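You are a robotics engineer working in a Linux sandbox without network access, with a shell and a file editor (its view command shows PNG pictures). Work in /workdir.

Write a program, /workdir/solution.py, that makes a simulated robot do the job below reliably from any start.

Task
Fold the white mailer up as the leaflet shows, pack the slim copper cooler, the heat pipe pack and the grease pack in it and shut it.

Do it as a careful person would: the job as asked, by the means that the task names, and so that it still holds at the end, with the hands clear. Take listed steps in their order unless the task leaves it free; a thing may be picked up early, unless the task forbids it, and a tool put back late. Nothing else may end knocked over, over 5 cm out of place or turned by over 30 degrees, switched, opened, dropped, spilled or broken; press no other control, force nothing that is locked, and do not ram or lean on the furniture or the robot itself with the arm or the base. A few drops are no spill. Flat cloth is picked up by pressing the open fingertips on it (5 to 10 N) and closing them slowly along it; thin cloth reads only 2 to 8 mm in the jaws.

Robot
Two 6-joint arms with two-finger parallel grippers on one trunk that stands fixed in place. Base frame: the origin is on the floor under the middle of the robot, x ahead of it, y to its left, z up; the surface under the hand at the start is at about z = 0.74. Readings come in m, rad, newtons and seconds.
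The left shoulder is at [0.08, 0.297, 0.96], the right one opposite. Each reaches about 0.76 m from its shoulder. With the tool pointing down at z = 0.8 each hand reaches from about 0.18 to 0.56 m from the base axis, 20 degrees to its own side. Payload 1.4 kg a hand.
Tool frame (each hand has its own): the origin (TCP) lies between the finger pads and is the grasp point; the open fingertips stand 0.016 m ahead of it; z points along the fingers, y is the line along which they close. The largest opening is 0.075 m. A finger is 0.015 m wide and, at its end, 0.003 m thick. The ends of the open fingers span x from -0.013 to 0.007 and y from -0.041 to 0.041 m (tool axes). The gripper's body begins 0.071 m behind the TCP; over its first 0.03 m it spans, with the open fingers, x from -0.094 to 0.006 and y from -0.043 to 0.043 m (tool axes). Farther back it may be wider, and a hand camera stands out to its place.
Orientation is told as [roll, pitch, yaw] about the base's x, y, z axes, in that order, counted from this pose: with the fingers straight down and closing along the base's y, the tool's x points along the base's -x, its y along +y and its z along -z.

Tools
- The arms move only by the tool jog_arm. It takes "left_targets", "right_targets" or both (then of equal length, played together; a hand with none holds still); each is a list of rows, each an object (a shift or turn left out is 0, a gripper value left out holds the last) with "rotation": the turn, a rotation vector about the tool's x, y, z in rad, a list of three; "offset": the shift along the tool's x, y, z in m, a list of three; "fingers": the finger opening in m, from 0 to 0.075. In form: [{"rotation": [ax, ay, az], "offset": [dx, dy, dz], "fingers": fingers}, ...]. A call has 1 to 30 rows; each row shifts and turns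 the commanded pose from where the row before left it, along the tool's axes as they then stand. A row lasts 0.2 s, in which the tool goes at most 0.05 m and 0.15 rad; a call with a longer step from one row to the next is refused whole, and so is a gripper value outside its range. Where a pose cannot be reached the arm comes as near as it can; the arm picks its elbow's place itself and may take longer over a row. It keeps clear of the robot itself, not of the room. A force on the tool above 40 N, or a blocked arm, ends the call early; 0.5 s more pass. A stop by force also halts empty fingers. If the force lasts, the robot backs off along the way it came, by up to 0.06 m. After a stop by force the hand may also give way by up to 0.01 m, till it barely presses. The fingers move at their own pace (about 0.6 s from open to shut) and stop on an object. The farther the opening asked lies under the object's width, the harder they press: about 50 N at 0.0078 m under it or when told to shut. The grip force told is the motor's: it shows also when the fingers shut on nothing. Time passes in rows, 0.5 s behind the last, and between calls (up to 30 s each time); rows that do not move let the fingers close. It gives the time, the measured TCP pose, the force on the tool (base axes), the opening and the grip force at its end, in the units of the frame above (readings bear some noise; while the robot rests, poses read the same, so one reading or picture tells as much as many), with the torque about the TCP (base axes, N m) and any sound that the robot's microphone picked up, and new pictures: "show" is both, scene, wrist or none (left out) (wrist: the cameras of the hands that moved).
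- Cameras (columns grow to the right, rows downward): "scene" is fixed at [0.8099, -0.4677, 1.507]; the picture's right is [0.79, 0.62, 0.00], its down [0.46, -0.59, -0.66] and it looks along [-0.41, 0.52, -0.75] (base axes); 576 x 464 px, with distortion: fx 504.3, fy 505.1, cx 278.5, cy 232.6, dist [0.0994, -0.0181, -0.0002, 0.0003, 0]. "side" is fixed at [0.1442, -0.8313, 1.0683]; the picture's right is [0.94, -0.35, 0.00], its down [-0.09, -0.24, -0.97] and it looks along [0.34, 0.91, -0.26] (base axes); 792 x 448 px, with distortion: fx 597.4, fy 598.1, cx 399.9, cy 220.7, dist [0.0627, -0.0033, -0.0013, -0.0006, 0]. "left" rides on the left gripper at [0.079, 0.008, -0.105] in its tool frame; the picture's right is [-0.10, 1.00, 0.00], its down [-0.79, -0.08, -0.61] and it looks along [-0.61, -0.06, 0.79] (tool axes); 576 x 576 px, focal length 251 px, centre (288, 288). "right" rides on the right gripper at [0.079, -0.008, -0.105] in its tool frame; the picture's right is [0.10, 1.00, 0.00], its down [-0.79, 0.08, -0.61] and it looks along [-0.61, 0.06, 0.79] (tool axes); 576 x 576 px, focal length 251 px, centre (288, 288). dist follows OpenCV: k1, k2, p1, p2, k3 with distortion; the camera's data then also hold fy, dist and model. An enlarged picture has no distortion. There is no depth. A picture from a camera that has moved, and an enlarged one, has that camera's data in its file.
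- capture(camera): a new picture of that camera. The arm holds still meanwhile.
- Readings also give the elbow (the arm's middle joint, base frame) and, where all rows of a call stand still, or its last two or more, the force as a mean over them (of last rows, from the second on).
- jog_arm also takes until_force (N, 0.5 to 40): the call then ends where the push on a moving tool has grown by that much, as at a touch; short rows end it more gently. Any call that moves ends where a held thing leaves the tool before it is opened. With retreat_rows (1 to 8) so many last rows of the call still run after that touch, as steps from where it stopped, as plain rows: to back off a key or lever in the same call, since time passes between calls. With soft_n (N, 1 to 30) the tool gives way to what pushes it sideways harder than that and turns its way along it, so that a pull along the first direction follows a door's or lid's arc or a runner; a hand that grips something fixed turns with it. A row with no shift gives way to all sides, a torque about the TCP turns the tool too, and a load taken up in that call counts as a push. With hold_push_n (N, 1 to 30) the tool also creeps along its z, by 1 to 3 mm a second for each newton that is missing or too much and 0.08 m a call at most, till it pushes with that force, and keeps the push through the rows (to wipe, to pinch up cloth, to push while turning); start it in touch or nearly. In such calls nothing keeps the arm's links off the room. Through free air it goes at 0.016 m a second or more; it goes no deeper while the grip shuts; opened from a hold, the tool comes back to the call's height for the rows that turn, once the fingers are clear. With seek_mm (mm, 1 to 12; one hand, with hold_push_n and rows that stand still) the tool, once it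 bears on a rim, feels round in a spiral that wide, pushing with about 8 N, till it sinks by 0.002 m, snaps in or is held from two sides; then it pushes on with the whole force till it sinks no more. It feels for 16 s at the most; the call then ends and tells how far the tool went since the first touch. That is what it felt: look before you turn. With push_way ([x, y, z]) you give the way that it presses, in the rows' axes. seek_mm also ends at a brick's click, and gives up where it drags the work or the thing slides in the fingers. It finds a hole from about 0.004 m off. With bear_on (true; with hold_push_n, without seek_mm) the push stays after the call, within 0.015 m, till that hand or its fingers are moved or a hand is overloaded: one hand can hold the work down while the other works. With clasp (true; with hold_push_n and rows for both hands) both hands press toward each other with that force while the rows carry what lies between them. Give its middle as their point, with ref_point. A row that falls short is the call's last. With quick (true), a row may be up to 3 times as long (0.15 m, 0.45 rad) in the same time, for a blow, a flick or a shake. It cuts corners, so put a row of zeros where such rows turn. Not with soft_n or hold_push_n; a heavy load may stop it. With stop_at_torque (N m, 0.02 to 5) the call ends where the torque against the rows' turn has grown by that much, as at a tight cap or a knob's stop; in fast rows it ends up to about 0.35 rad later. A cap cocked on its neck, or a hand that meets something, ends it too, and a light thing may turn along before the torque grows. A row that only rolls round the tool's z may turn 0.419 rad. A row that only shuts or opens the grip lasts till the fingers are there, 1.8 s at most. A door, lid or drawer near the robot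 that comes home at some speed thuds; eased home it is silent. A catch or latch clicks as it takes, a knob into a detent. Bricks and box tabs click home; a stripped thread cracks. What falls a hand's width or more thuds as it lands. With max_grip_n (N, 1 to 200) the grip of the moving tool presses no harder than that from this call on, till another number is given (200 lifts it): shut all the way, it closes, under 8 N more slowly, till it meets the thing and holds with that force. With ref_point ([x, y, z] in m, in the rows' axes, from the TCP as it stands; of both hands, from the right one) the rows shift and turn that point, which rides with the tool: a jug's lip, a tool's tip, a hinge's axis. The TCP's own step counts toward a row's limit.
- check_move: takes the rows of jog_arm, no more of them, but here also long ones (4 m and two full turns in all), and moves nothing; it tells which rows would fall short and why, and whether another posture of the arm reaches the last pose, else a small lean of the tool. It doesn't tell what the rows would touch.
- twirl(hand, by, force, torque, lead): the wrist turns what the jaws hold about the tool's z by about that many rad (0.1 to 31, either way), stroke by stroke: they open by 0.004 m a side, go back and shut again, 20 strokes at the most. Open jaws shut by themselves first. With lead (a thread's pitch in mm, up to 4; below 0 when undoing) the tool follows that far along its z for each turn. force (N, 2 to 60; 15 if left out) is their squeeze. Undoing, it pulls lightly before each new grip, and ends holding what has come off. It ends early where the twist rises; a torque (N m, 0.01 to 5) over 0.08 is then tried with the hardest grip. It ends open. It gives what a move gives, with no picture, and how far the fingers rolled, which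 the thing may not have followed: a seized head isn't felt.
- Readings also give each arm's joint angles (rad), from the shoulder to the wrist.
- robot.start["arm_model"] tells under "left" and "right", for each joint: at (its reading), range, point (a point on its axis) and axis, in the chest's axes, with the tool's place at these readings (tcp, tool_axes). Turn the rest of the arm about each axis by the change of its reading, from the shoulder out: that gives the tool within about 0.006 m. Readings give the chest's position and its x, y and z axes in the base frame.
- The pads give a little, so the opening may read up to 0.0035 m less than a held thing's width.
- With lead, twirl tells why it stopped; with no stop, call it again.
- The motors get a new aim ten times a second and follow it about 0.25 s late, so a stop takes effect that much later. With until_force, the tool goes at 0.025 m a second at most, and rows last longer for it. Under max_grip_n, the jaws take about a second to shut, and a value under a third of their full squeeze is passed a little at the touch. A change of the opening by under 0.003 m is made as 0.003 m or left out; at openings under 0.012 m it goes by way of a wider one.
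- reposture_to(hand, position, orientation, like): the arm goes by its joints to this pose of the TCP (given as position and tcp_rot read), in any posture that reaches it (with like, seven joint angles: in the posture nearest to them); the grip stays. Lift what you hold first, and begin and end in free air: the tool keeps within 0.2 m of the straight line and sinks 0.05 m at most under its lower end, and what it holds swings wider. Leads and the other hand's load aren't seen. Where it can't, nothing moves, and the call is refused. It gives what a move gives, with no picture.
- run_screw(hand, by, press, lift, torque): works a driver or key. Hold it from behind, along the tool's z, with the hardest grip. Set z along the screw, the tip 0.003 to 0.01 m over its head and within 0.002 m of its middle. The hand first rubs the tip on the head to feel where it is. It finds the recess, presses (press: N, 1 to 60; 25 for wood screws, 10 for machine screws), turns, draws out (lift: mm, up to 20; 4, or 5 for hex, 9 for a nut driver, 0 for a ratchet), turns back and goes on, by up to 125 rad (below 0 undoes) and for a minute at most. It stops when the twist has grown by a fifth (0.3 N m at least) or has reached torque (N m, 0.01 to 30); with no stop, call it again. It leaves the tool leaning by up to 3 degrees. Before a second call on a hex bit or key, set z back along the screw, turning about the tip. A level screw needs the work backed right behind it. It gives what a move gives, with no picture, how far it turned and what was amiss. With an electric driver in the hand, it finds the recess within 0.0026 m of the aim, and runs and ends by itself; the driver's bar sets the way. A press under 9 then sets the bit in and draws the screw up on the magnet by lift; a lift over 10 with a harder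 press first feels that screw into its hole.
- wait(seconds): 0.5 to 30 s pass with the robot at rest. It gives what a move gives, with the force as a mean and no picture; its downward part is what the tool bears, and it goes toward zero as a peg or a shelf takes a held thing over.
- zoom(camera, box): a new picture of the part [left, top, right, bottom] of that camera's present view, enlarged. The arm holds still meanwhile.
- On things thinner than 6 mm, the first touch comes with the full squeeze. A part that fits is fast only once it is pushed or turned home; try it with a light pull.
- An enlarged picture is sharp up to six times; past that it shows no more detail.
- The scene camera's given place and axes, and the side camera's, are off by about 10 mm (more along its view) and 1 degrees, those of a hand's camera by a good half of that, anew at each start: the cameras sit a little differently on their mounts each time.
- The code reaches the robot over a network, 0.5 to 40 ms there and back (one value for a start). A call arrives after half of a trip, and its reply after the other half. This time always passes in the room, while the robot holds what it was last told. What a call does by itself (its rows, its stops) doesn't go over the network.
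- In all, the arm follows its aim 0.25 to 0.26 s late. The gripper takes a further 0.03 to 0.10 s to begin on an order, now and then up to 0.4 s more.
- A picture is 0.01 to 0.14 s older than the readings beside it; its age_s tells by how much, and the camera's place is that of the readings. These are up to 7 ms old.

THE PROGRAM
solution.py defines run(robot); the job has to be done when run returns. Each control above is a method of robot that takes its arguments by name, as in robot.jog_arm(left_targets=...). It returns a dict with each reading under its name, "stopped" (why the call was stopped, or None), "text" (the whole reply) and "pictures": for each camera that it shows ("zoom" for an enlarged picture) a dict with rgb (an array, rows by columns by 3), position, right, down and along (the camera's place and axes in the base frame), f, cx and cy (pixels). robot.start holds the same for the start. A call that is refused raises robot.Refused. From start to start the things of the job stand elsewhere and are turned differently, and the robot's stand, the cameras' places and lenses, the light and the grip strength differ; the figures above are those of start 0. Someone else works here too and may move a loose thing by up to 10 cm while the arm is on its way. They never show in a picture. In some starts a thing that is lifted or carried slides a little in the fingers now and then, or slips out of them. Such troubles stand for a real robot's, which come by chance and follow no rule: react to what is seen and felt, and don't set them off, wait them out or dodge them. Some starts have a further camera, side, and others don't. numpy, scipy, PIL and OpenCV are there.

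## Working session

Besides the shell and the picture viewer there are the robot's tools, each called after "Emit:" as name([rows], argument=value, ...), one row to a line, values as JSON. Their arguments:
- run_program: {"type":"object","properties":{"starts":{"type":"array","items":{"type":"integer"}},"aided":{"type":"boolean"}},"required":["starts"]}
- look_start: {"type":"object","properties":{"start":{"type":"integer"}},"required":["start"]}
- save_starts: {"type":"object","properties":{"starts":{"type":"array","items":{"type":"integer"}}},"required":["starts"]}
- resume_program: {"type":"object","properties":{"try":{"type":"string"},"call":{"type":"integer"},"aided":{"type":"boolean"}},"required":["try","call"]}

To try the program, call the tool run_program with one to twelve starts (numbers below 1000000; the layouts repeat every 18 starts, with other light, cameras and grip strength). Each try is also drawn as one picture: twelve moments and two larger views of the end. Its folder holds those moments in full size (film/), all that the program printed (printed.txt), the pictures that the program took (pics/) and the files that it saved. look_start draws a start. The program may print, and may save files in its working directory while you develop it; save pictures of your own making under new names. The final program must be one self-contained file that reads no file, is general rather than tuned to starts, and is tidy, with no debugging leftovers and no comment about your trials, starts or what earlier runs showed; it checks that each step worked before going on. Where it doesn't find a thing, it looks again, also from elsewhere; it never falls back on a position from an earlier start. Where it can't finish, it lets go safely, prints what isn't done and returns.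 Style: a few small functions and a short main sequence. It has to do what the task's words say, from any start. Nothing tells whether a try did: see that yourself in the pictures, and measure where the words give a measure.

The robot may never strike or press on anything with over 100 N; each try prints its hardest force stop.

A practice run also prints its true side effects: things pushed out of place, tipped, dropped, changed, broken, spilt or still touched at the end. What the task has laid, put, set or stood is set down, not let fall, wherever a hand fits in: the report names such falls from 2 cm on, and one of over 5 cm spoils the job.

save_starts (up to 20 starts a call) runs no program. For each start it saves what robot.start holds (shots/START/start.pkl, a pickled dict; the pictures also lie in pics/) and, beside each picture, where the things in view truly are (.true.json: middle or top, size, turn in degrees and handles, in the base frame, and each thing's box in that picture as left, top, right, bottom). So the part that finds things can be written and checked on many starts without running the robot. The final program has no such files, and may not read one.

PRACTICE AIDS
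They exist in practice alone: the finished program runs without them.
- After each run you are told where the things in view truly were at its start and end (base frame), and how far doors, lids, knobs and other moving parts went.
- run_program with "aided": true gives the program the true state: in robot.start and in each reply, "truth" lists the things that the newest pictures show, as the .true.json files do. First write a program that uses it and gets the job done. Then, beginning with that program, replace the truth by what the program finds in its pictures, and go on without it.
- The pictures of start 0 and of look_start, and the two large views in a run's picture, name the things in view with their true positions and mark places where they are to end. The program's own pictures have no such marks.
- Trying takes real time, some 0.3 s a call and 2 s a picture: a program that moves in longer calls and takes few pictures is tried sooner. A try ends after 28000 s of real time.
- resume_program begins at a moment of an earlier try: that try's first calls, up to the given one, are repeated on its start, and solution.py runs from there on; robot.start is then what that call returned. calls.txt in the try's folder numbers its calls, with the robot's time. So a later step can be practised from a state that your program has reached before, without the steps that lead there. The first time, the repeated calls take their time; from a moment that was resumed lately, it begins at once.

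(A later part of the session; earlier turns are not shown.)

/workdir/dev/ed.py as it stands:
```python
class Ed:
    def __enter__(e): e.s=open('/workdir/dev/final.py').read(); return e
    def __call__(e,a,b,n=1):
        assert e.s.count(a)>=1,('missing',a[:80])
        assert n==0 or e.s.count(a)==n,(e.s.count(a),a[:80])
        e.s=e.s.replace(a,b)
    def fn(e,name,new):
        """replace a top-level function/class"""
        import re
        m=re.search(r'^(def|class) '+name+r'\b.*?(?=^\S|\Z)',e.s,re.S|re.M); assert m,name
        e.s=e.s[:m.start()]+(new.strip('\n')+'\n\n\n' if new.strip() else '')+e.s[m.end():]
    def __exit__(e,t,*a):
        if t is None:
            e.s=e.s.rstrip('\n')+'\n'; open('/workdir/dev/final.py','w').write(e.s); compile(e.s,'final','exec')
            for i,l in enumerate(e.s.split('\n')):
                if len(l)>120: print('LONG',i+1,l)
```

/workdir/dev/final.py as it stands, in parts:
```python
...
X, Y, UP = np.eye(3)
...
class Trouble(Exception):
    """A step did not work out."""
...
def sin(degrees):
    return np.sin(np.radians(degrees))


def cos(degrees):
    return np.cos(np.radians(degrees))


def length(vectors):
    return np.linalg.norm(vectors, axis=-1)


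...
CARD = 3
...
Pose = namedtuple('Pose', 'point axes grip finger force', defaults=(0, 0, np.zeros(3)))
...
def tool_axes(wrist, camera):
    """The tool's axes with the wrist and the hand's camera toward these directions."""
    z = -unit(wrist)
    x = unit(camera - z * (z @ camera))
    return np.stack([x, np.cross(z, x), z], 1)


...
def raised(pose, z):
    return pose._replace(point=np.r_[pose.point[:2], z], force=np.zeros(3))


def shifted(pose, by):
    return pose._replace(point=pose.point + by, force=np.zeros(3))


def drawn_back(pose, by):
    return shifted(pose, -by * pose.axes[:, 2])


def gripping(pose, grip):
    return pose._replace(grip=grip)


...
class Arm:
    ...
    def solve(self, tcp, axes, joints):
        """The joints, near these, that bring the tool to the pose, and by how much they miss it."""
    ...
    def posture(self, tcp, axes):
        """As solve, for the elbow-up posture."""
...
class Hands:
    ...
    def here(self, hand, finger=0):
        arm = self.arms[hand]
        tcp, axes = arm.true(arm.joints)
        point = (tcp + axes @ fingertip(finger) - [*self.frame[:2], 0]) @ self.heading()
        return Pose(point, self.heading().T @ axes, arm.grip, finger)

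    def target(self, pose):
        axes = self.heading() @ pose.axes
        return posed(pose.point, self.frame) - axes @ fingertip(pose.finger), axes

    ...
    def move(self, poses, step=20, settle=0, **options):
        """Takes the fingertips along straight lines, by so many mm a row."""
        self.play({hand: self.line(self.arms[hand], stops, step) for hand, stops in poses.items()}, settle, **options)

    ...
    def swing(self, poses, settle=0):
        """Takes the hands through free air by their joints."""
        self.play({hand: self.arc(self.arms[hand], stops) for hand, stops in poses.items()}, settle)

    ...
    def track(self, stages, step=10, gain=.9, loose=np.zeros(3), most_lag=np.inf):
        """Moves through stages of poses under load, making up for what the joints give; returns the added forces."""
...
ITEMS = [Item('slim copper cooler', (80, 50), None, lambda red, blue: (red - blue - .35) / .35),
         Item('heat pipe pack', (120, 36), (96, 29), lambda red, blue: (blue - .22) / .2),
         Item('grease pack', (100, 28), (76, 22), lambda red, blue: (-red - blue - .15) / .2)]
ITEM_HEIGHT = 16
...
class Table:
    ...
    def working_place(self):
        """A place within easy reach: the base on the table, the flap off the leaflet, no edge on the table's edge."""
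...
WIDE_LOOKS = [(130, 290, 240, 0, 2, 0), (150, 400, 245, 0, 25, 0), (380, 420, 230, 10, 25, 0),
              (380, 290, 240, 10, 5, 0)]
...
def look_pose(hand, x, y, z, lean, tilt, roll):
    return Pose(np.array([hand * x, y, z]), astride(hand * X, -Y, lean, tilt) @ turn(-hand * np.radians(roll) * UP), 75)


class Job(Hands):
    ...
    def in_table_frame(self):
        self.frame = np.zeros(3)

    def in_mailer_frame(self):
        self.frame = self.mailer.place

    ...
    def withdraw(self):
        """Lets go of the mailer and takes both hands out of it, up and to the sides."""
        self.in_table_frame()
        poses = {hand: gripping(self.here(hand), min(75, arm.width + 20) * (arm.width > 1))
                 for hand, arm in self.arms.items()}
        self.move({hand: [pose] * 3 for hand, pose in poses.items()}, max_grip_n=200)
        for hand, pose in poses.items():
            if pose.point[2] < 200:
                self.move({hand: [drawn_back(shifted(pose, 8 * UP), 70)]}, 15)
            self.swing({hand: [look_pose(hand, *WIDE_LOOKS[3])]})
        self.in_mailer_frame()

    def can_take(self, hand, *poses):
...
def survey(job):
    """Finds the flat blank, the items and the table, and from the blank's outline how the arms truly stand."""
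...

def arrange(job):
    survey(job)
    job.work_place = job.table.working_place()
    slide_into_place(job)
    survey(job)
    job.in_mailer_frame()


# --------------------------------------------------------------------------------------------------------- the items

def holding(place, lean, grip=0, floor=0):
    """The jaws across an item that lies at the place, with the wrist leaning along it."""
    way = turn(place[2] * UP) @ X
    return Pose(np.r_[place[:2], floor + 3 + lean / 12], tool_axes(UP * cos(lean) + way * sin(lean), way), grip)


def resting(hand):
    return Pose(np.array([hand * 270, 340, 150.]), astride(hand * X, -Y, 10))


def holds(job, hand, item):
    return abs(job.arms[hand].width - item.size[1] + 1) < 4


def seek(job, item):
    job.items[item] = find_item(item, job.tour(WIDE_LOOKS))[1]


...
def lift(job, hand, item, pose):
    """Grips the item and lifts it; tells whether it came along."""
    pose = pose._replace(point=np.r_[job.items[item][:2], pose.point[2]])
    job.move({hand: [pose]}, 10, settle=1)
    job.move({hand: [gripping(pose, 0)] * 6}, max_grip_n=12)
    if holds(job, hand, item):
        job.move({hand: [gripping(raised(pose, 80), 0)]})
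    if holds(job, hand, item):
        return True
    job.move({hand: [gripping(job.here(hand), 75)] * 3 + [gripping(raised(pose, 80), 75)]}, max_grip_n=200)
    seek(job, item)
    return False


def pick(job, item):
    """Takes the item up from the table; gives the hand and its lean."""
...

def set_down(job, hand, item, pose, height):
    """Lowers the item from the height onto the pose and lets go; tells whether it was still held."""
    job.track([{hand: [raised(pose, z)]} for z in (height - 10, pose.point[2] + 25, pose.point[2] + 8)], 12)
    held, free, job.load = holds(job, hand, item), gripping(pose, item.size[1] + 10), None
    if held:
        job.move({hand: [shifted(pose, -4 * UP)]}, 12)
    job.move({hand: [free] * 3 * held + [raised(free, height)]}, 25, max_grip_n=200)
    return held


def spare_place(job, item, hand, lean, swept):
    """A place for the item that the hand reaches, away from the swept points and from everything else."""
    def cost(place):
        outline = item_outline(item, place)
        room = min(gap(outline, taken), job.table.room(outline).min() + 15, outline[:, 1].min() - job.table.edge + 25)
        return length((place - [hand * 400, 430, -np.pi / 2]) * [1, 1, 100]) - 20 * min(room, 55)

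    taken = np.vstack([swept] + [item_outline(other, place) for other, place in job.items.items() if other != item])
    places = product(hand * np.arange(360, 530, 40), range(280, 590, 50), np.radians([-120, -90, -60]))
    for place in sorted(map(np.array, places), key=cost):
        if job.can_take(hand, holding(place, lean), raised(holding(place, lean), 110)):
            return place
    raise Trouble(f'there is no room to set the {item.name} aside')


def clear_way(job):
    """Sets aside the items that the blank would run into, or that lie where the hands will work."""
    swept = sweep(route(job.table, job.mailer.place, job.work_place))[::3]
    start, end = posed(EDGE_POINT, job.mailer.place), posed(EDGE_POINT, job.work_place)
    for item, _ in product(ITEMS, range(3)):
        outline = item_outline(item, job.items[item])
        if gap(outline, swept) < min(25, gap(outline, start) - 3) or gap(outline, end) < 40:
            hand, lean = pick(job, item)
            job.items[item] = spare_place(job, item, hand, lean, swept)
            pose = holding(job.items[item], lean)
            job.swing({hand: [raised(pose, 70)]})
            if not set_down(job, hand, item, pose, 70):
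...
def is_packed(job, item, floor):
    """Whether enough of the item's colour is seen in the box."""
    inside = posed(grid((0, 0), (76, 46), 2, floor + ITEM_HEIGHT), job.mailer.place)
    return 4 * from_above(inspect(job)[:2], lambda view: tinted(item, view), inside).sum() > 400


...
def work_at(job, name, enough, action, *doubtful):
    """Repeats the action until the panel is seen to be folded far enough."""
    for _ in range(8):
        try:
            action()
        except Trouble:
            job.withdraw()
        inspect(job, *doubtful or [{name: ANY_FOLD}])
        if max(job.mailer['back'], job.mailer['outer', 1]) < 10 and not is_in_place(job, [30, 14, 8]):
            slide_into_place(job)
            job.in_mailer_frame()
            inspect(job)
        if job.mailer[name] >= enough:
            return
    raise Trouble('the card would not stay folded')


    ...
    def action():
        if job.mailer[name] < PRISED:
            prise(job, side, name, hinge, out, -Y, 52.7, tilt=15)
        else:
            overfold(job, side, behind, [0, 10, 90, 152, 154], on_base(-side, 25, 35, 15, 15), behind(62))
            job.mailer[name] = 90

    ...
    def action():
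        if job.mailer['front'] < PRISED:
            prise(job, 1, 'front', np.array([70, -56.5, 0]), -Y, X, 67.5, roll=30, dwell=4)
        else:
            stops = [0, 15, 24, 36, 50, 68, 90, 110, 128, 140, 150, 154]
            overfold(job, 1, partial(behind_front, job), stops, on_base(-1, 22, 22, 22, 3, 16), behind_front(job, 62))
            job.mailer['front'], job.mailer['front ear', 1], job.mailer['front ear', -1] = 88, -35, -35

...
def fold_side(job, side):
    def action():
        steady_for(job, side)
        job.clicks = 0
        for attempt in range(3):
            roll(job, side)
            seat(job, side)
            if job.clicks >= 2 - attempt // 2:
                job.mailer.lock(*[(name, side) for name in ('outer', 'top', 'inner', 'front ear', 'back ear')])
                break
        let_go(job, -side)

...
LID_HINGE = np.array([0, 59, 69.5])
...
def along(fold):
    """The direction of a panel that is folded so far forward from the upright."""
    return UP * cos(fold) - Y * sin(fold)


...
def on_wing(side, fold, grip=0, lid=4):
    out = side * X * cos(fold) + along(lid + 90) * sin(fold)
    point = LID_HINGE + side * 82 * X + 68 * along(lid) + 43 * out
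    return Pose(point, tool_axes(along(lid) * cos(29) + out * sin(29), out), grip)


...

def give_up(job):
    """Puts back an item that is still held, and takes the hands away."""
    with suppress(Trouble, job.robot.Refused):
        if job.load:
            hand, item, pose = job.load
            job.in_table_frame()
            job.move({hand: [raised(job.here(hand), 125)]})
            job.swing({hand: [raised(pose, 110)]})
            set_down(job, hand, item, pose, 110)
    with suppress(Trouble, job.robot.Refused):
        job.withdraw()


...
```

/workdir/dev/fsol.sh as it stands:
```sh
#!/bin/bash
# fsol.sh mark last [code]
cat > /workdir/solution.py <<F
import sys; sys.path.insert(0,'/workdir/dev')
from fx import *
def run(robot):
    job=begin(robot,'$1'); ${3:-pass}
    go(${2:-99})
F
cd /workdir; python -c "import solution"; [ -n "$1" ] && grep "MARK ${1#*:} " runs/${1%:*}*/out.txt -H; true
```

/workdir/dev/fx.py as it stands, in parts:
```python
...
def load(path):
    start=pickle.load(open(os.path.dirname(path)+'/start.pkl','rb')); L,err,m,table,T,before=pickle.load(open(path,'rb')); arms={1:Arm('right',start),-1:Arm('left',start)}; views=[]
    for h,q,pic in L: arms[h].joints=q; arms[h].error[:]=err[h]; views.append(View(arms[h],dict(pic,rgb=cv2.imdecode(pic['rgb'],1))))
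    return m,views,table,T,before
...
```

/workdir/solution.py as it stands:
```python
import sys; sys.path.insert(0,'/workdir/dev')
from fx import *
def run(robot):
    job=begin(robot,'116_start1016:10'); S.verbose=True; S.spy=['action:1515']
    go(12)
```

```bash
cd /workdir/dev; cat > /tmp/k.py <<'E'
import pickle, numpy as np
import final as F
from final import *
np.set_printoptions(precision=0,suppress=True,linewidth=200)
j,calls,start,shown=pickle.load(open('/workdir/runs/116_start1016/mark_10.pkl','rb'))
print(j.mailer.place, [ (h,np.degrees(a.error[:6])) for h,a in j.arms.items()])
print(np.degrees(j.arms[1].limits))
def ow(side,fold,tilt,lid=4):
    out = side * X * cos(fold) + along(lid + 90) * sin(fold)
    point = LID_HINGE + side * 82 * X + 68 * along(lid) + 43 * out
    return Pose(point, tool_axes(along(lid) * cos(tilt) + out * sin(tilt), out), 0)
for y in (350,372):
  j.mailer.place[:]=0,y,0; j.in_mailer_frame()
  for side in (1,-1):
    arm=j.arms[side]
    for lid in (4,-10,15):
      for tilt in (15,29,40):
        q,m=arm.posture(*j.target(ow(side,0,tilt,lid))); q0=q; out=[]
        for f in range(0,171,5):
            q,m=arm.solve(*j.target(ow(side,f,tilt,lid)),q)
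            if f>=145: out.append(m)
            if f==150: q1=q
        print(y,side,lid,tilt,np.degrees(q0),np.degrees(q1),np.array(out))
E
python - < /tmp/k.py; cat ../runs/121_start1016/out.txt | tail -40
```

```text
[ -2. 366.  -0.] [(1, array([ 0.,  0.,  1.,  1., -0., -2.])), (-1, array([0., 0., 0., 2., 2., 2.]))]
[[-145.  170.]
 [ -85.  115.]
 [   5.  172.]
 [ -81.   81.]
 [   7.  173.]
 [-114.  114.]]
350 1 4 15 [ 27.  21.  98.  48.  78. -60.] [ 40.  30.  85.  63. 107. 102.] [ 0.  0.  0.  0.  7. 17.]
350 1 4 29 [ 20.  17. 105.  41.  64. -65.] [ 46.  35.  79.  70. 120. 110.] [ 0.  0.  3. 14. 24. 34.]
350 1 4 40 [ 15.  16. 110.  36.  52. -69.] [ 49.  39.  76.  75. 129. 114.] [ 0.  8. 18. 28. 38. 47.]
350 1 -10 15 [ 23.  38.  73.  70.  72. -64.] [34. 45. 61. 81. 99. 96.] [ 0.  3.  6.  9. 12. 15.]
350 1 -10 29 [ 17.  33.  82.  63.  59. -68.] [ 40.  44.  62.  81. 112. 101.] [ 3.  9. 15. 20. 26. 33.]
350 1 -10 40 [ 13.  31.  88.  58.  49. -71.] [ 44.  45.  64.  81. 121. 105.] [ 7. 15. 23. 30. 38. 47.]
350 1 15 15 [ 31.  11. 114.  32.  84. -58.] [ 44.  22. 100.  49. 115. 107.] [ 0.  0.  0.  6. 16. 27.]
350 1 15 29 [ 23.   6. 122.  25.  69. -63.] [ 50.  27.  95.  57. 128. 114.] [ 0.  6. 15. 25. 35. 45.]
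350 1 15 40 [ 17.   6. 126.  19.  56. -68.] [ 53.  30.  94.  58. 136. 114.] [12. 22. 31. 41. 50. 60.]
350 -1 4 15 [ 27.  22.  97.  48.  76. -64.] [ 39.  30.  84.  62. 105.  98.] [0. 0. 0. 0. 0. 9.]
350 -1 4 29 [ 20.  17. 105.  41.  62. -69.] [ 45.  35.  79.  70. 118. 107.] [ 0.  0.  0.  6. 16. 26.]
350 -1 4 40 [ 15.  16. 110.  36.  50. -72.] [ 50.  41.  73.  78. 128. 114.] [ 0.  1. 11. 21. 30. 40.]
350 -1 -10 15 [ 23.  38.  72.  70.  70. -68.] [34. 45. 60. 81. 97. 92.] [ 0.  3.  6.  9. 12. 15.]
350 -1 -10 29 [ 17.  34.  81.  63.  57. -72.] [ 40.  45.  61.  81. 110.  98.] [ 3.  9. 15. 20. 26. 31.]
350 -1 -10 40 [ 13.  32.  88.  58.  46. -75.] [ 44.  45.  63.  81. 119. 102.] [ 7. 15. 23. 30. 37. 45.]
350 -1 15 15 [ 30.  11. 114.  32.  82. -62.] [ 44.  22. 100.  49. 112. 103.] [ 0.  0.  0.  0.  8. 19.]
350 -1 15 29 [ 23.   7. 121.  24.  67. -67.] [ 50.  28.  93.  58. 126. 113.] [ 0.  0.  8. 18. 28. 37.]
350 -1 15 40 [ 17.   6. 126.  19.  54. -71.] [ 53.  32.  91.  61. 134. 114.] [ 6. 15. 25. 34. 43. 52.]
372 1 4 15 [ 25.  26.  92.  51.  78. -62.] [ 38.  34.  79.  64. 107. 100.] [ 0.  0.  0.  0.  3. 13.]
372 1 4 29 [ 19.  21.  99.  43.  64. -66.] [ 44.  38.  74.  71. 120. 108.] [ 0.  0.  0.  9. 19. 30.]
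372 1 4 40 [ 14.  20. 104.  38.  52. -70.] [ 48.  43.  69.  77. 130. 114.] [ 0.  3. 13. 23. 33. 44.]
372 1 -10 15 [ 22.  43.  64.  74.  72. -65.] [33. 47. 56. 81. 99. 94.] [ 5.  8. 11. 14. 17. 19.]
372 1 -10 29 [ 16.  38.  74.  67.  59. -69.] [ 38.  47.  57.  81. 112.  99.] [ 7. 13. 18. 24. 29. 35.]
372 1 -10 40 [ 12.  36.  80.  61.  49. -72.] [ 42.  47.  59.  81. 122. 103.] [10. 18. 25. 33. 40. 48.]
372 1 15 15 [ 29.  15. 109.  34.  84. -60.] [ 42.  25.  96.  49. 114. 104.] [ 0.  0.  0.  1. 12. 22.]
372 1 15 29 [ 22.  11. 116.  26.  68. -65.] [ 48.  31.  90.  58. 128. 114.] [ 0.  0. 10. 20. 30. 40.]
372 1 15 40 [ 16.  10. 121.  21.  55. -69.] [ 51.  33.  89.  60. 137. 114.] [ 6. 16. 26. 35. 45. 55.]
372 -1 4 15 [ 25.  26.  91.  51.  76. -66.] [ 37.  34.  78.  64. 105.  96.] [0. 0. 0. 0. 0. 5.]
372 -1 4 29 [ 19.  22.  99.  43.  61. -70.] [ 43.  38.  73.  71. 118. 104.] [ 0.  0.  0.  1. 11. 22.]
372 -1 4 40 [ 14.  21. 104.  38.  50. -74.] [ 48.  44.  67.  79. 128. 112.] [ 0.  0.  6. 16. 27. 37.]
372 -1 -10 15 [ 22.  44.  63.  75.  70. -69.] [33. 48. 55. 81. 97. 91.] [ 5.  8. 11. 14. 17. 20.]
372 -1 -10 29 [ 16.  39.  73.  67.  57. -73.] [ 38.  47.  57.  81. 110.  96.] [ 7. 13. 18. 24. 30. 35.]
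372 -1 -10 40 [ 12.  37.  80.  61.  46. -76.] [ 42.  48.  58.  81. 120.  99.] [10. 18. 25. 33. 40. 47.]
372 -1 15 15 [ 29.  15. 109.  33.  81. -64.] [ 42.  25.  96.  49. 112. 100.] [ 0.  0.  0.  0.  4. 14.]
372 -1 15 29 [ 22.  11. 116.  26.  66. -69.] [ 48.  31.  89.  58. 126. 110.] [ 0.  0.  3. 13. 23. 32.]
372 -1 15 40 [ 16.  10. 120.  20.  53. -73.] [ 51.  35.  86.  63. 135. 114.] [ 0. 10. 19. 29. 38. 48.]
     L [-80. -12.  72.] e [-0.  -8.2 -8. ] F [-2.  1. 20.] w 0.0 M [-80.  80.  60.] rot [-1.5 -0.2 -0.5] hold_rim:1493>
     R [147.  52. 177.] e [ 0.6 -1.  -4.6] F [ 0.  4. -2.] w 36.0 M [160. -70.   0.] rot [-0.6 -0.1 -0.1] action:1512>
     R [125.  55. 137.] e [ 0.5 -1.   1.2] F [1. 1. 3.] w 36.0 M [-100.   40.   80.] rot [ 0.  -0.1  0.1] action:1513>
     R [125.  55. 137.] e [ 0.6 -2.8  0.6] F [ 2. -1.  6.] w 2.1 M [-60.  20. 130.] rot [-0.5 -0.  -0.5] pinch:1320>
     R [ 45.  33. 136.] e [ 3.3 -3.5  1.3] F [ 9. -8. -1.] w 1.9 M [ 20. 140. 250.] rot [-0.8 -0.2  0.7] action:1515>
  >> e01 Fl=-19 L=4 fe-=90 w+=148 w-=-4 | [ -0. 375.  -2.] action:1515>
     R [ 42.  38. 136.] e [ 5.1 -4.2  1.4] F [ 9. -7. -0.] w 1.9 M [ 110. -150.  180.] rot [-1.8  0.   4.4] action:1516>
     R [ 41.  41. 136.] e [ 5.  -4.3  1. ] F [ 6. -7. -0.] w 2.1 M [  80. -520.  150.] rot [-2.8  0.2  7.7] action:1516>
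     R [ 41.  41. 136.] e [ 4.3 -3.2  1.3] F [ 3. -5.  2.] w 2.1 M [-100. -540.  100.] rot [-2.9  0.4  7.5] action:1516>
     R [ 78.  12. 134.] e [ 2.4 -2.4  1.1] F [-6.  3.  3.] w 1.9 M [ -50.  160. -210.] rot [-0.6 -0.2 -0.5] action:1518>
     R [ 76. -16. 176.] e [ 1.4 -1.4 -1.4] F [ 2. -0. -3.] w 30.0 M [-10.  80. 130.] rot [0.3 0.5 0.2] action:1519>
     L [-135.  -30.  129.] e [ 1.3  0.2 -4.5] F [ 1.  0. -5.] w 0.0 M [ 70. 100. 120.] rot [-0.1  0.2  0.1] leave_rim:1497>
 n02 t=780 inspect at [ -1.2 366.1  -2.5] err [-1.2 -8.9  0.5] Fl=-9/-7 L=1/4 i+=98/90 t+=81/90 w+=91/89 w-=-1/1 c=94
--- MARK 11 call 802 t 780 F 20 cpu 4 (fold the right wing)
     R [ 80. -12.  72.] e [-0.2 -4.9 -7.9] F [ 1.  1. 19.] w 0.0 M [-130. -100.  -30.] rot [-0.4  0.   0.5] hold_rim:1493>
     L [-147.   51.  177.] e [ 1.7 -1.  -3.9] F [-0. -1. -4.] w 36.0 M [110.  40.  80.] rot [-0.4  0.3 -0.1] action:1512>
     L [-125.   54.  137.] e [ 2.2 -1.9 -2.7] F [-1.  0.  4.] w 36.0 M [-100.  -40. -110.] rot [-0.7  0.3  0.1] action:1513>
     L [-125.   54.  137.] e [ 2.3 -1.5 -2.6] F [-1. -1.  4.] w 2.1 M [ -80.  -60. -120.] rot [-0.7  0.3  0.2] pinch:1320>
     L [-45.  33. 136.] e [-1.3 -2.8 -2.6] F [-8. -8.  0.] w 1.9 M [  60. -110. -260.] rot [-1.1 -0.  -0.6] action:1515>
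  >> e03 Fl=-23 L=3 fe+=90 i+=86 t+=94 w-=150 | [ -0. 375.  -3.] action:1515>
     L [-42.  38. 136.] e [-1.9 -3.  -1.4] F [-9. -9.  0.] w 2.1 M [ 110. -230. -480.] rot [-1.4  0.5 -1.3] action:1516>
     L [-41.  41. 136.] e [-3.5 -7.   1.3] F [-10. -10.  -0.] w 2.1 M [  90.  -80. -670.] rot [-2.5  1.3 -2.9] action:1516>
     L [-41.  41. 136.] e [-2.8 -5.7  1.6] F [-12. -12.  -1.] w 2.2 M [-100. -270. -550.] rot [-2.2  1.2 -2.4] action:1516>
     L [-78.  12. 134.] e [-1.8 -2.5 -1.3] F [5. 4. 4.] w 2.1 M [-120. -160.  210.] rot [-1.   0.   0.9] action:1518>
     L [-76. -16. 176.] e [ 3.2 -0.2 -1.5] F [-1.  1. -5.] w 30.1 M [  20. -130. -110.] rot [-0.2 -0.4 -0.3] action:1519>
     R [135. -30. 129.] e [ 1.2 -0.1 -1.7] F [-2.  0. -5.] w 0.0 M [  70.  -90. -120.] rot [0.  0.  0.4] leave_rim:1497>
 n04 t=835 inspect at [ -1.4 363.8  -1.6] err [ -0.4 -10.2   0.4] Fl=-10/-9 w-=93/93 c=100
--- MARK 12 call 849 t 835 F 19 cpu 8 (fold the left wing)
DONE
```

```bash
cd /workdir/dev; cat ../runs/117_start1009/out.txt | head -40; tail -22 ../runs/116_start1009/out.txt | cut -c1-260
```

```text
     R [-20. -15. 151.] e [-0.7 -2.2 -2. ] F [-5.  4.  4.] w 37.1 M [-200. -100.  200.] rot [-0.4 -0.1  0.3] tuck_in:1580>
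     R [-20. -20. 145.] e [-1.1 -2.6 -1.8] F [-5.  5.  4.] w 37.1 M [-230.  -90.  180.] rot [-0.4  0.1  0.4] tuck_in:1580>
     R [-20. -24. 138.] e [-0.8 -0.9 -0.7] F [-0.  1.  6.] w 37.2 M [-220. -130.  160.] rot [-0.1  0.2  0. ] tuck_in:1580>
     R [-20. -27. 131.] e [ 0.4 -3.  -5.3] F [ 0. -1.  7.] w 37.2 M [-190. -130.  140.] rot [-0.8 -0.3  0.1] tuck_in:1580>
     R [-20. -30. 125.] e [ 0.3 -3.  -4.7] F [ 1. -2.  7.] w 37.2 M [-200. -110.  170.] rot [-0.7 -0.1 -0.1] tuck_in:1580>
     R [-20. -32. 119.] e [-0.4 -0.5 -1.6] F [ 0. -1.  7.] w 34.7 M [-200.  -90.  120.] rot [-0.2 -0.  -0.2] tuck_in:1580>
     R [-20. -34. 114.] e [-0.5  1.1 -0.2] F [ 0. -1.  7.] w 38.4 M [-170. -110.  140.] rot [ 0.  -0.3 -0.3] tuck_in:1580>
     R [-20. -37. 107.] e [-0.9  3.4  0.8] F [-1. -1.  7.] w 39.2 M [-110. -140.   40.] rot [ 0.9  0.2 -0.5] tuck_in:1580>
     R [-20. -40. 100.] e [-1.2  2.9  0.7] F [ 1. -1.  6.] w 37.7 M [-20. -60.  70.] rot [ 0.9  0.2 -0.3] tuck_in:1580>
     R [-20. -41.  93.] e [-1.2  2.3  2. ] F [ 1. -1.  8.] w 41.3 M [  10. -130.  110.] rot [ 0.9  0.3 -0.2] tuck_in:1580>
     R [-20. -44.  86.] e [-1.3  1.2  0.2] F [2. 0. 7.] w 41.9 M [ -10. -120.  140.] rot [0.8 0.1 0. ] tuck_in:1580>
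     R [-20. -45.  79.] e [-1.2 -1.   0.6] F [ 1. -1.  8.] w 46.4 M [ 20. -70.  50.] rot [ 0.6 -0.   0.2] tuck_in:1580>
     R [-20. -47.  72.] e [-0.4 -1.3 -1.7] F [1. 1. 6.] w 49.7 M [ 140. -240.  -10.] rot [ 0.5 -0.1 -0. ] tuck_in:1580>
     R [-20. -17.  96.] e [-2.  12.9 -0.6] F [-5.  7.  0.] w 61.2 M [320.  20.  50.] rot [ 3.5  0.6 -0.6] tuck_in:1582>
     R [-20. -18.  92.] e [ 0.4 -2.5 -8.2] F [ 4. -2.  3.] w 70.4 M [300. -20.  20.] rot [ 0.  -0.4  0.3] tuck_in:1582>
     R [-20. -20.  84.] e [ 1.1 -4.8 -5.8] F [ 6. -4.  3.] w 70.4 M [310.  10.   0.] rot [-0.  -0.8  0.4] tuck_in:1582>
     L [-133.  -22.  143.] e [-3.1 -2.7 -0.1] F [ 2. -2. -4.] w 0.0 M [ 60.  90. 110.] rot [-0.8  0.1 -0.2] leave_rim:1496>
     R [-20. -21.  70.] e [ 3.7 -3.6 -2.5] F [ 0. -4. 17.] w 70.0 M [ 440. -120.   10.] rot [-0.4 -1.1  0. ] action:1592>
     R [-20. -21. 222.] e [ 0.3  1.4 -4.6] F [-1. -1. -5.] w 70.2 M [-10. 170.  10.] rot [ 0.1 -0.8  0.2] action:1594>
 n27 t=1106 inspect at [  4.6 357.5  -4.7] err [-2.4 -2.5  0.3] L=92/85 c=168
--- MARK 17 call 1123 t 1106 F 21 cpu 98 (shut the lid)
DONEcat: ../runs/117_start1009/out.txt: No such file or directory
```

```bash
cd /workdir/dev; ls ../runs/117_start1009 ../runs/115_start1009; cat ../runs/115_start1009/printed.txt | tail; tail -25 ../runs/115_start1009/calls.txt | cut -c1-200
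```

```text
../runs/115_start1009:
calls.txt
film
film.png
pics
printed.txt
solution.py

../runs/117_start1009:
calls.txt
film
film.png
pics
printed.txt
solution.py
x_left.png
x_scene.png
x_side.png
Gave up: stopped in row 2 (left hand): the force on the tool passed its limit at 40 N (the readings are from after the stop); the commanded pose is now the measured one. Not done: pack the slim copper cooler, pack the heat pipe pack, pack the grease pack, shut the lid.
913 924.6 s jog_arm
914 924.6 s check_move
915 929.7 s jog_arm
916 929.8 s check_move
917 932.1 s jog_arm
918 932.1 s check_move
919 933.2 s jog_arm
920 933.2 s check_move
921 935.1 s jog_arm
922 935.1 s check_move
923 936.3 s jog_arm
924 936.3 s check_move
925 937.3 s jog_arm
926 937.3 s check_move
927 938.0 s jog_arm
928 938.1 s check_move
929 939.4 s jog_arm
930 939.4 s check_move
931 941.3 s jog_arm
932 941.3 s check_move
933 942.6 s jog_arm
934 942.7 s check_move
935 944.6 s jog_arm
936 944.6 s check_move
937 948.1 s jog_arm
```

```bash
cd /workdir/dev; cp final.py old/final_121.py; cat > /tmp/e.py <<'E'
from ed import *
with Ed() as e:
    e("tool_axes(along(lid) * cos(29) + out * sin(29), out), grip)","tool_axes(along(lid) * cos(19) + out * sin(19), out), grip)")
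    e("""                self.move({hand: [drawn_back(shifted(pose, 8 * UP), 70)]}, 15)
""","""                back = drawn_back(shifted(pose, 8 * UP), 70)
                way = [hand * 300, 330, 190] - back.point
                self.move({hand: [back, shifted(back, way * min(1, 140 / length(way)))]}, 15)
""")
    e.fn('set_down','''
def set_down(job, hand, item, pose, height):
    """Lowers the item from the height until it bears on the pose's floor and lets go; tells whether it was held."""
    job.track([{hand: [raised(pose, z)]} for z in (height - 10, pose.point[2] + 28, pose.point[2] + 14)], 12)
    held, job.load = holds(job, hand, item), None
    if held:
        with suppress(Trouble):
            job.move({hand: [shifted(pose, -4 * UP)]}, 5, until_force=14)
    free = gripping(raised(pose, job.here(hand).point[2] + 2), item.size[1] + 10)
    job.move({hand: [free] * 3 * held + [raised(free, height)]}, 25, max_grip_n=200)
    return held


def break_off(job):
    """Puts back an item that is still held, and takes the hands away."""
    with suppress(Trouble, job.robot.Refused):
        if job.load:
            hand, item, pose = job.load
            job.in_table_frame()
            job.move({hand: [raised(job.here(hand), 125), resting(hand)._replace(axes=job.here(hand).axes)]})
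            job.swing({hand: [raised(pose, 110)]})
            set_down(job, hand, item, pose, 110)
    with suppress(Trouble, job.robot.Refused):
        job.withdraw()
    job.in_mailer_frame()


def attempt(job, action, *arguments):
    """Tells whether the action ran through; if it did not, the hands are taken away."""
    try:
        action(*arguments)
    except Trouble:
        break_off(job)
        return False
    return True
''')
    e("""            self.swing({hand: [look_pose(hand, *WIDE_LOOKS[3])]})
        self.in_mailer_frame()
""","""            self.swing({hand: [look_pose(hand, *WIDE_LOOKS[3])]})
""")
    e.fn('give_up','')
    e("            give_up(job)\n","            break_off(job)\n")
    e("""        try:
            action()
        except Trouble:
            job.withdraw()
""","""        attempt(job, action)
""")
    e.fn('pack','''
def lay_in(job, item, floor):
    hand, lean = pick(job, item)
    job.in_mailer_frame()
    inside = holding(np.array([0, item.size[1] / 3 - 20, np.pi * (hand < 0)]), lean, floor=floor)
    beside = inside._replace(point=np.array([hand * 220, -22, 125]))
    over = beside._replace(point=np.array([0, -18, 110]))
    job.swing({hand: [beside]})
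    job.move({hand: [over]}, 30)
    set_down(job, hand, item, inside, 110)
    job.move({hand: [over] * 2 + [beside]}, 30)


def pack(job, item):
    """Lays the item in the box, on those that came before it."""
    floor = CARD + ITEM_HEIGHT * ITEMS.index(item)
    for _ in range(5):
        attempt(job, lay_in, job, item, floor)
        if is_packed(job, item, floor):
            return
        seek(job, item)
    raise Trouble(f'the {item.name} did not get into the box')
''')
    e.fn('arrange','''
def arrange(job):
    for _ in range(3):
        survey(job)
        job.work_place = job.table.working_place()
        if attempt(job, slide_into_place, job):
            survey(job)
            job.in_mailer_frame()
            return
    raise Trouble('the mailer could not be slid within reach')
''')
    e("for attempt in range(3):","for clicks_needed in (2, 2, 1):")
    e("job.clicks >= 2 - attempt // 2","job.clicks >= clicks_needed")
    e("    job.move({hand: [pose]}, 10, settle=1)\n    job.move({hand: [gripping(pose, 0)] * 6}","    job.move({hand: [pose]}, 7, settle=1)\n    job.move({hand: [gripping(pose, 0)] * 6}")
E
python - < /tmp/e.py; ./fsol.sh 116_start1016:10 99 "S.verbose=True; S.spy=['fold_wing:XX']"
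```

```text
runs/116_start1016/out.txt:--- MARK 10 call 755 t 729 F 24 cpu 68 (fold the left side)
```

Emit:
resume_program(try="116_start1016", call=755, aided=true)

```text
start 1016: the program ran to its end; ended at 1114 s after 395 calls; force stops 0; side effects: none; picture: runs/122_start1016/film.png
truly, at the start (base frame, m): white mailer middle [0.442, -0.104, 0.741], turned -73.0 degrees; slim copper cooler middle [0.593, 0.163, 0.748], turned 162.0 degrees; white mailer inside top [0.446, -0.103, 0.743], turned -73.0 degrees; heat pipe pack middle [0.656, -0.367, 0.748], turned -22.0 degrees; grease pack middle [0.594, 0.268, 0.748], turned -129.0 degrees; white mailer front wall middle [0.356, -0.131, 0.741], turned to 0.0 degrees (shut 90.0, open 0.0); white mailer left front ear middle [0.322, -0.021, 0.741], turned to -0.0 degrees (shut 90.0, open 0.0); white mailer right front ear middle [0.391, -0.24, 0.741], turned to -0.0 degrees (shut 90.0, open 0.0); white mailer left outer wall middle [0.404, 0.018, 0.741], turned to -0.0 degrees (shut 90.0, open 0.0); white mailer right outer wall middle [0.48, -0.225, 0.741], turned to -0.0 degrees (shut 90.0, open 0.0); white mailer left wall top middle [0.392, 0.054, 0.741], turned to 0.0 degrees (shut 90.0, open 0.0); white mailer right wall top middle [0.491, -0.261, 0.741], turned to 0.0 degrees (shut 90.0, open 0.0); white mailer back wall middle [0.528, -0.077, 0.741], turned to -0.0 degrees (shut 90.0, open 0.0); white mailer left inner wall middle [0.381, 0.089, 0.741], turned to 0.0 degrees (shut 90.0, open 0.0); white mailer left back ear middle [0.492, 0.033, 0.741], turned to 0.0 degrees (shut 90.0, open 0.0); white mailer right inner wall middle [0.502, -0.296, 0.741], turned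 to 0.0 degrees (shut 90.0, open 0.0)
truly, at the end (base frame, m): slim copper cooler middle [0.366, 0.002, 0.751], turned 87.0 degrees; heat pipe pack middle [0.361, 0.001, 0.767], turned 87.0 degrees; grease pack middle [0.357, 0.004, 0.783], turned 86.0 degrees; white mailer left wall top middle [0.374, 0.092, 0.809], turned to 93.2 degrees (shut 90.0, open 0.0); white mailer right wall top middle [0.363, -0.088, 0.809], turned to 93.6 degrees (shut 90.0, open 0.0); white mailer left front ear middle [0.343, 0.094, 0.774], turned to 89.5 degrees (shut 90.0, open 0.0); white mailer left lid wing middle [0.375, 0.082, 0.782], turned to 94.2 degrees (shut 90.0, open 0.0); white mailer right lid wing middle [0.366, -0.08, 0.782], turned to 89.6 degrees (shut 90.0, open 0.0); white mailer right front ear middle [0.332, -0.086, 0.774], turned to 89.5 degrees (shut 90.0, open 0.0); white mailer left outer wall middle [0.374, 0.095, 0.776], turned to 89.6 degrees (shut 90.0, open 0.0); white mailer right outer wall middle [0.363, -0.092, 0.776], turned to 89.6 degrees (shut 90.0, open 0.0); white mailer left inner wall middle [0.374, 0.088, 0.776], turned to 86.2 degrees (shut 90.0, open 0.0); white mailer right inner wall middle [0.364, -0.084, 0.776], turned to 85.8 degrees (shut 90.0, open 0.0); white mailer lid middle [0.369, 0.002, 0.807], turned to 91.5 degrees (shut 90.0, open 0.0); white mailer left back ear middle [0.405, 0.09, 0.774], turned to 89.5 degrees (shut 90.0, open 0.0); white mailer front wall middle [0.312, 0.005, 0.775], turned to 89.4 degrees (shut 90.0, open 0.0)
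truly, parts that move: white mailer front wall turns from 90 (shut) to 0 (open) degrees: 0 at the start, 0 to 90.6 on the way, 89.4 at the end; white mailer left front ear turns from 90 (shut) to 0 (open) degrees: -0 at the start, -0 to 90.1 on the way, 89.5 at the end; white mailer right front ear turns from 90 (shut) to 0 (open) degrees: -0 at the start, -0 to 89.5 on the way, 89.5 at the end; white mailer left outer wall turns from 90 (shut) to 0 (open) degrees: -0 at the start, -0 to 90.4 on the way, 89.6 at the end; white mailer right outer wall turns from 90 (shut) to 0 (open) degrees: -0 at the start, -0 to 90.4 on the way, 89.6 at the end; white mailer left wall top turns from 90 (shut) to 0 (open) degrees: 0 at the start, 0 to 94.2 on the way, 93.2 at the end; white mailer right wall top turns from 90 (shut) to 0 (open) degrees: 0 at the start, 0 to 94.7 on the way, 93.6 at the end; white mailer back wall turns from 90 (shut) to 0 (open) degrees: -0 at the start, -0 to 91.1 on the way, 90.9 at the end
```

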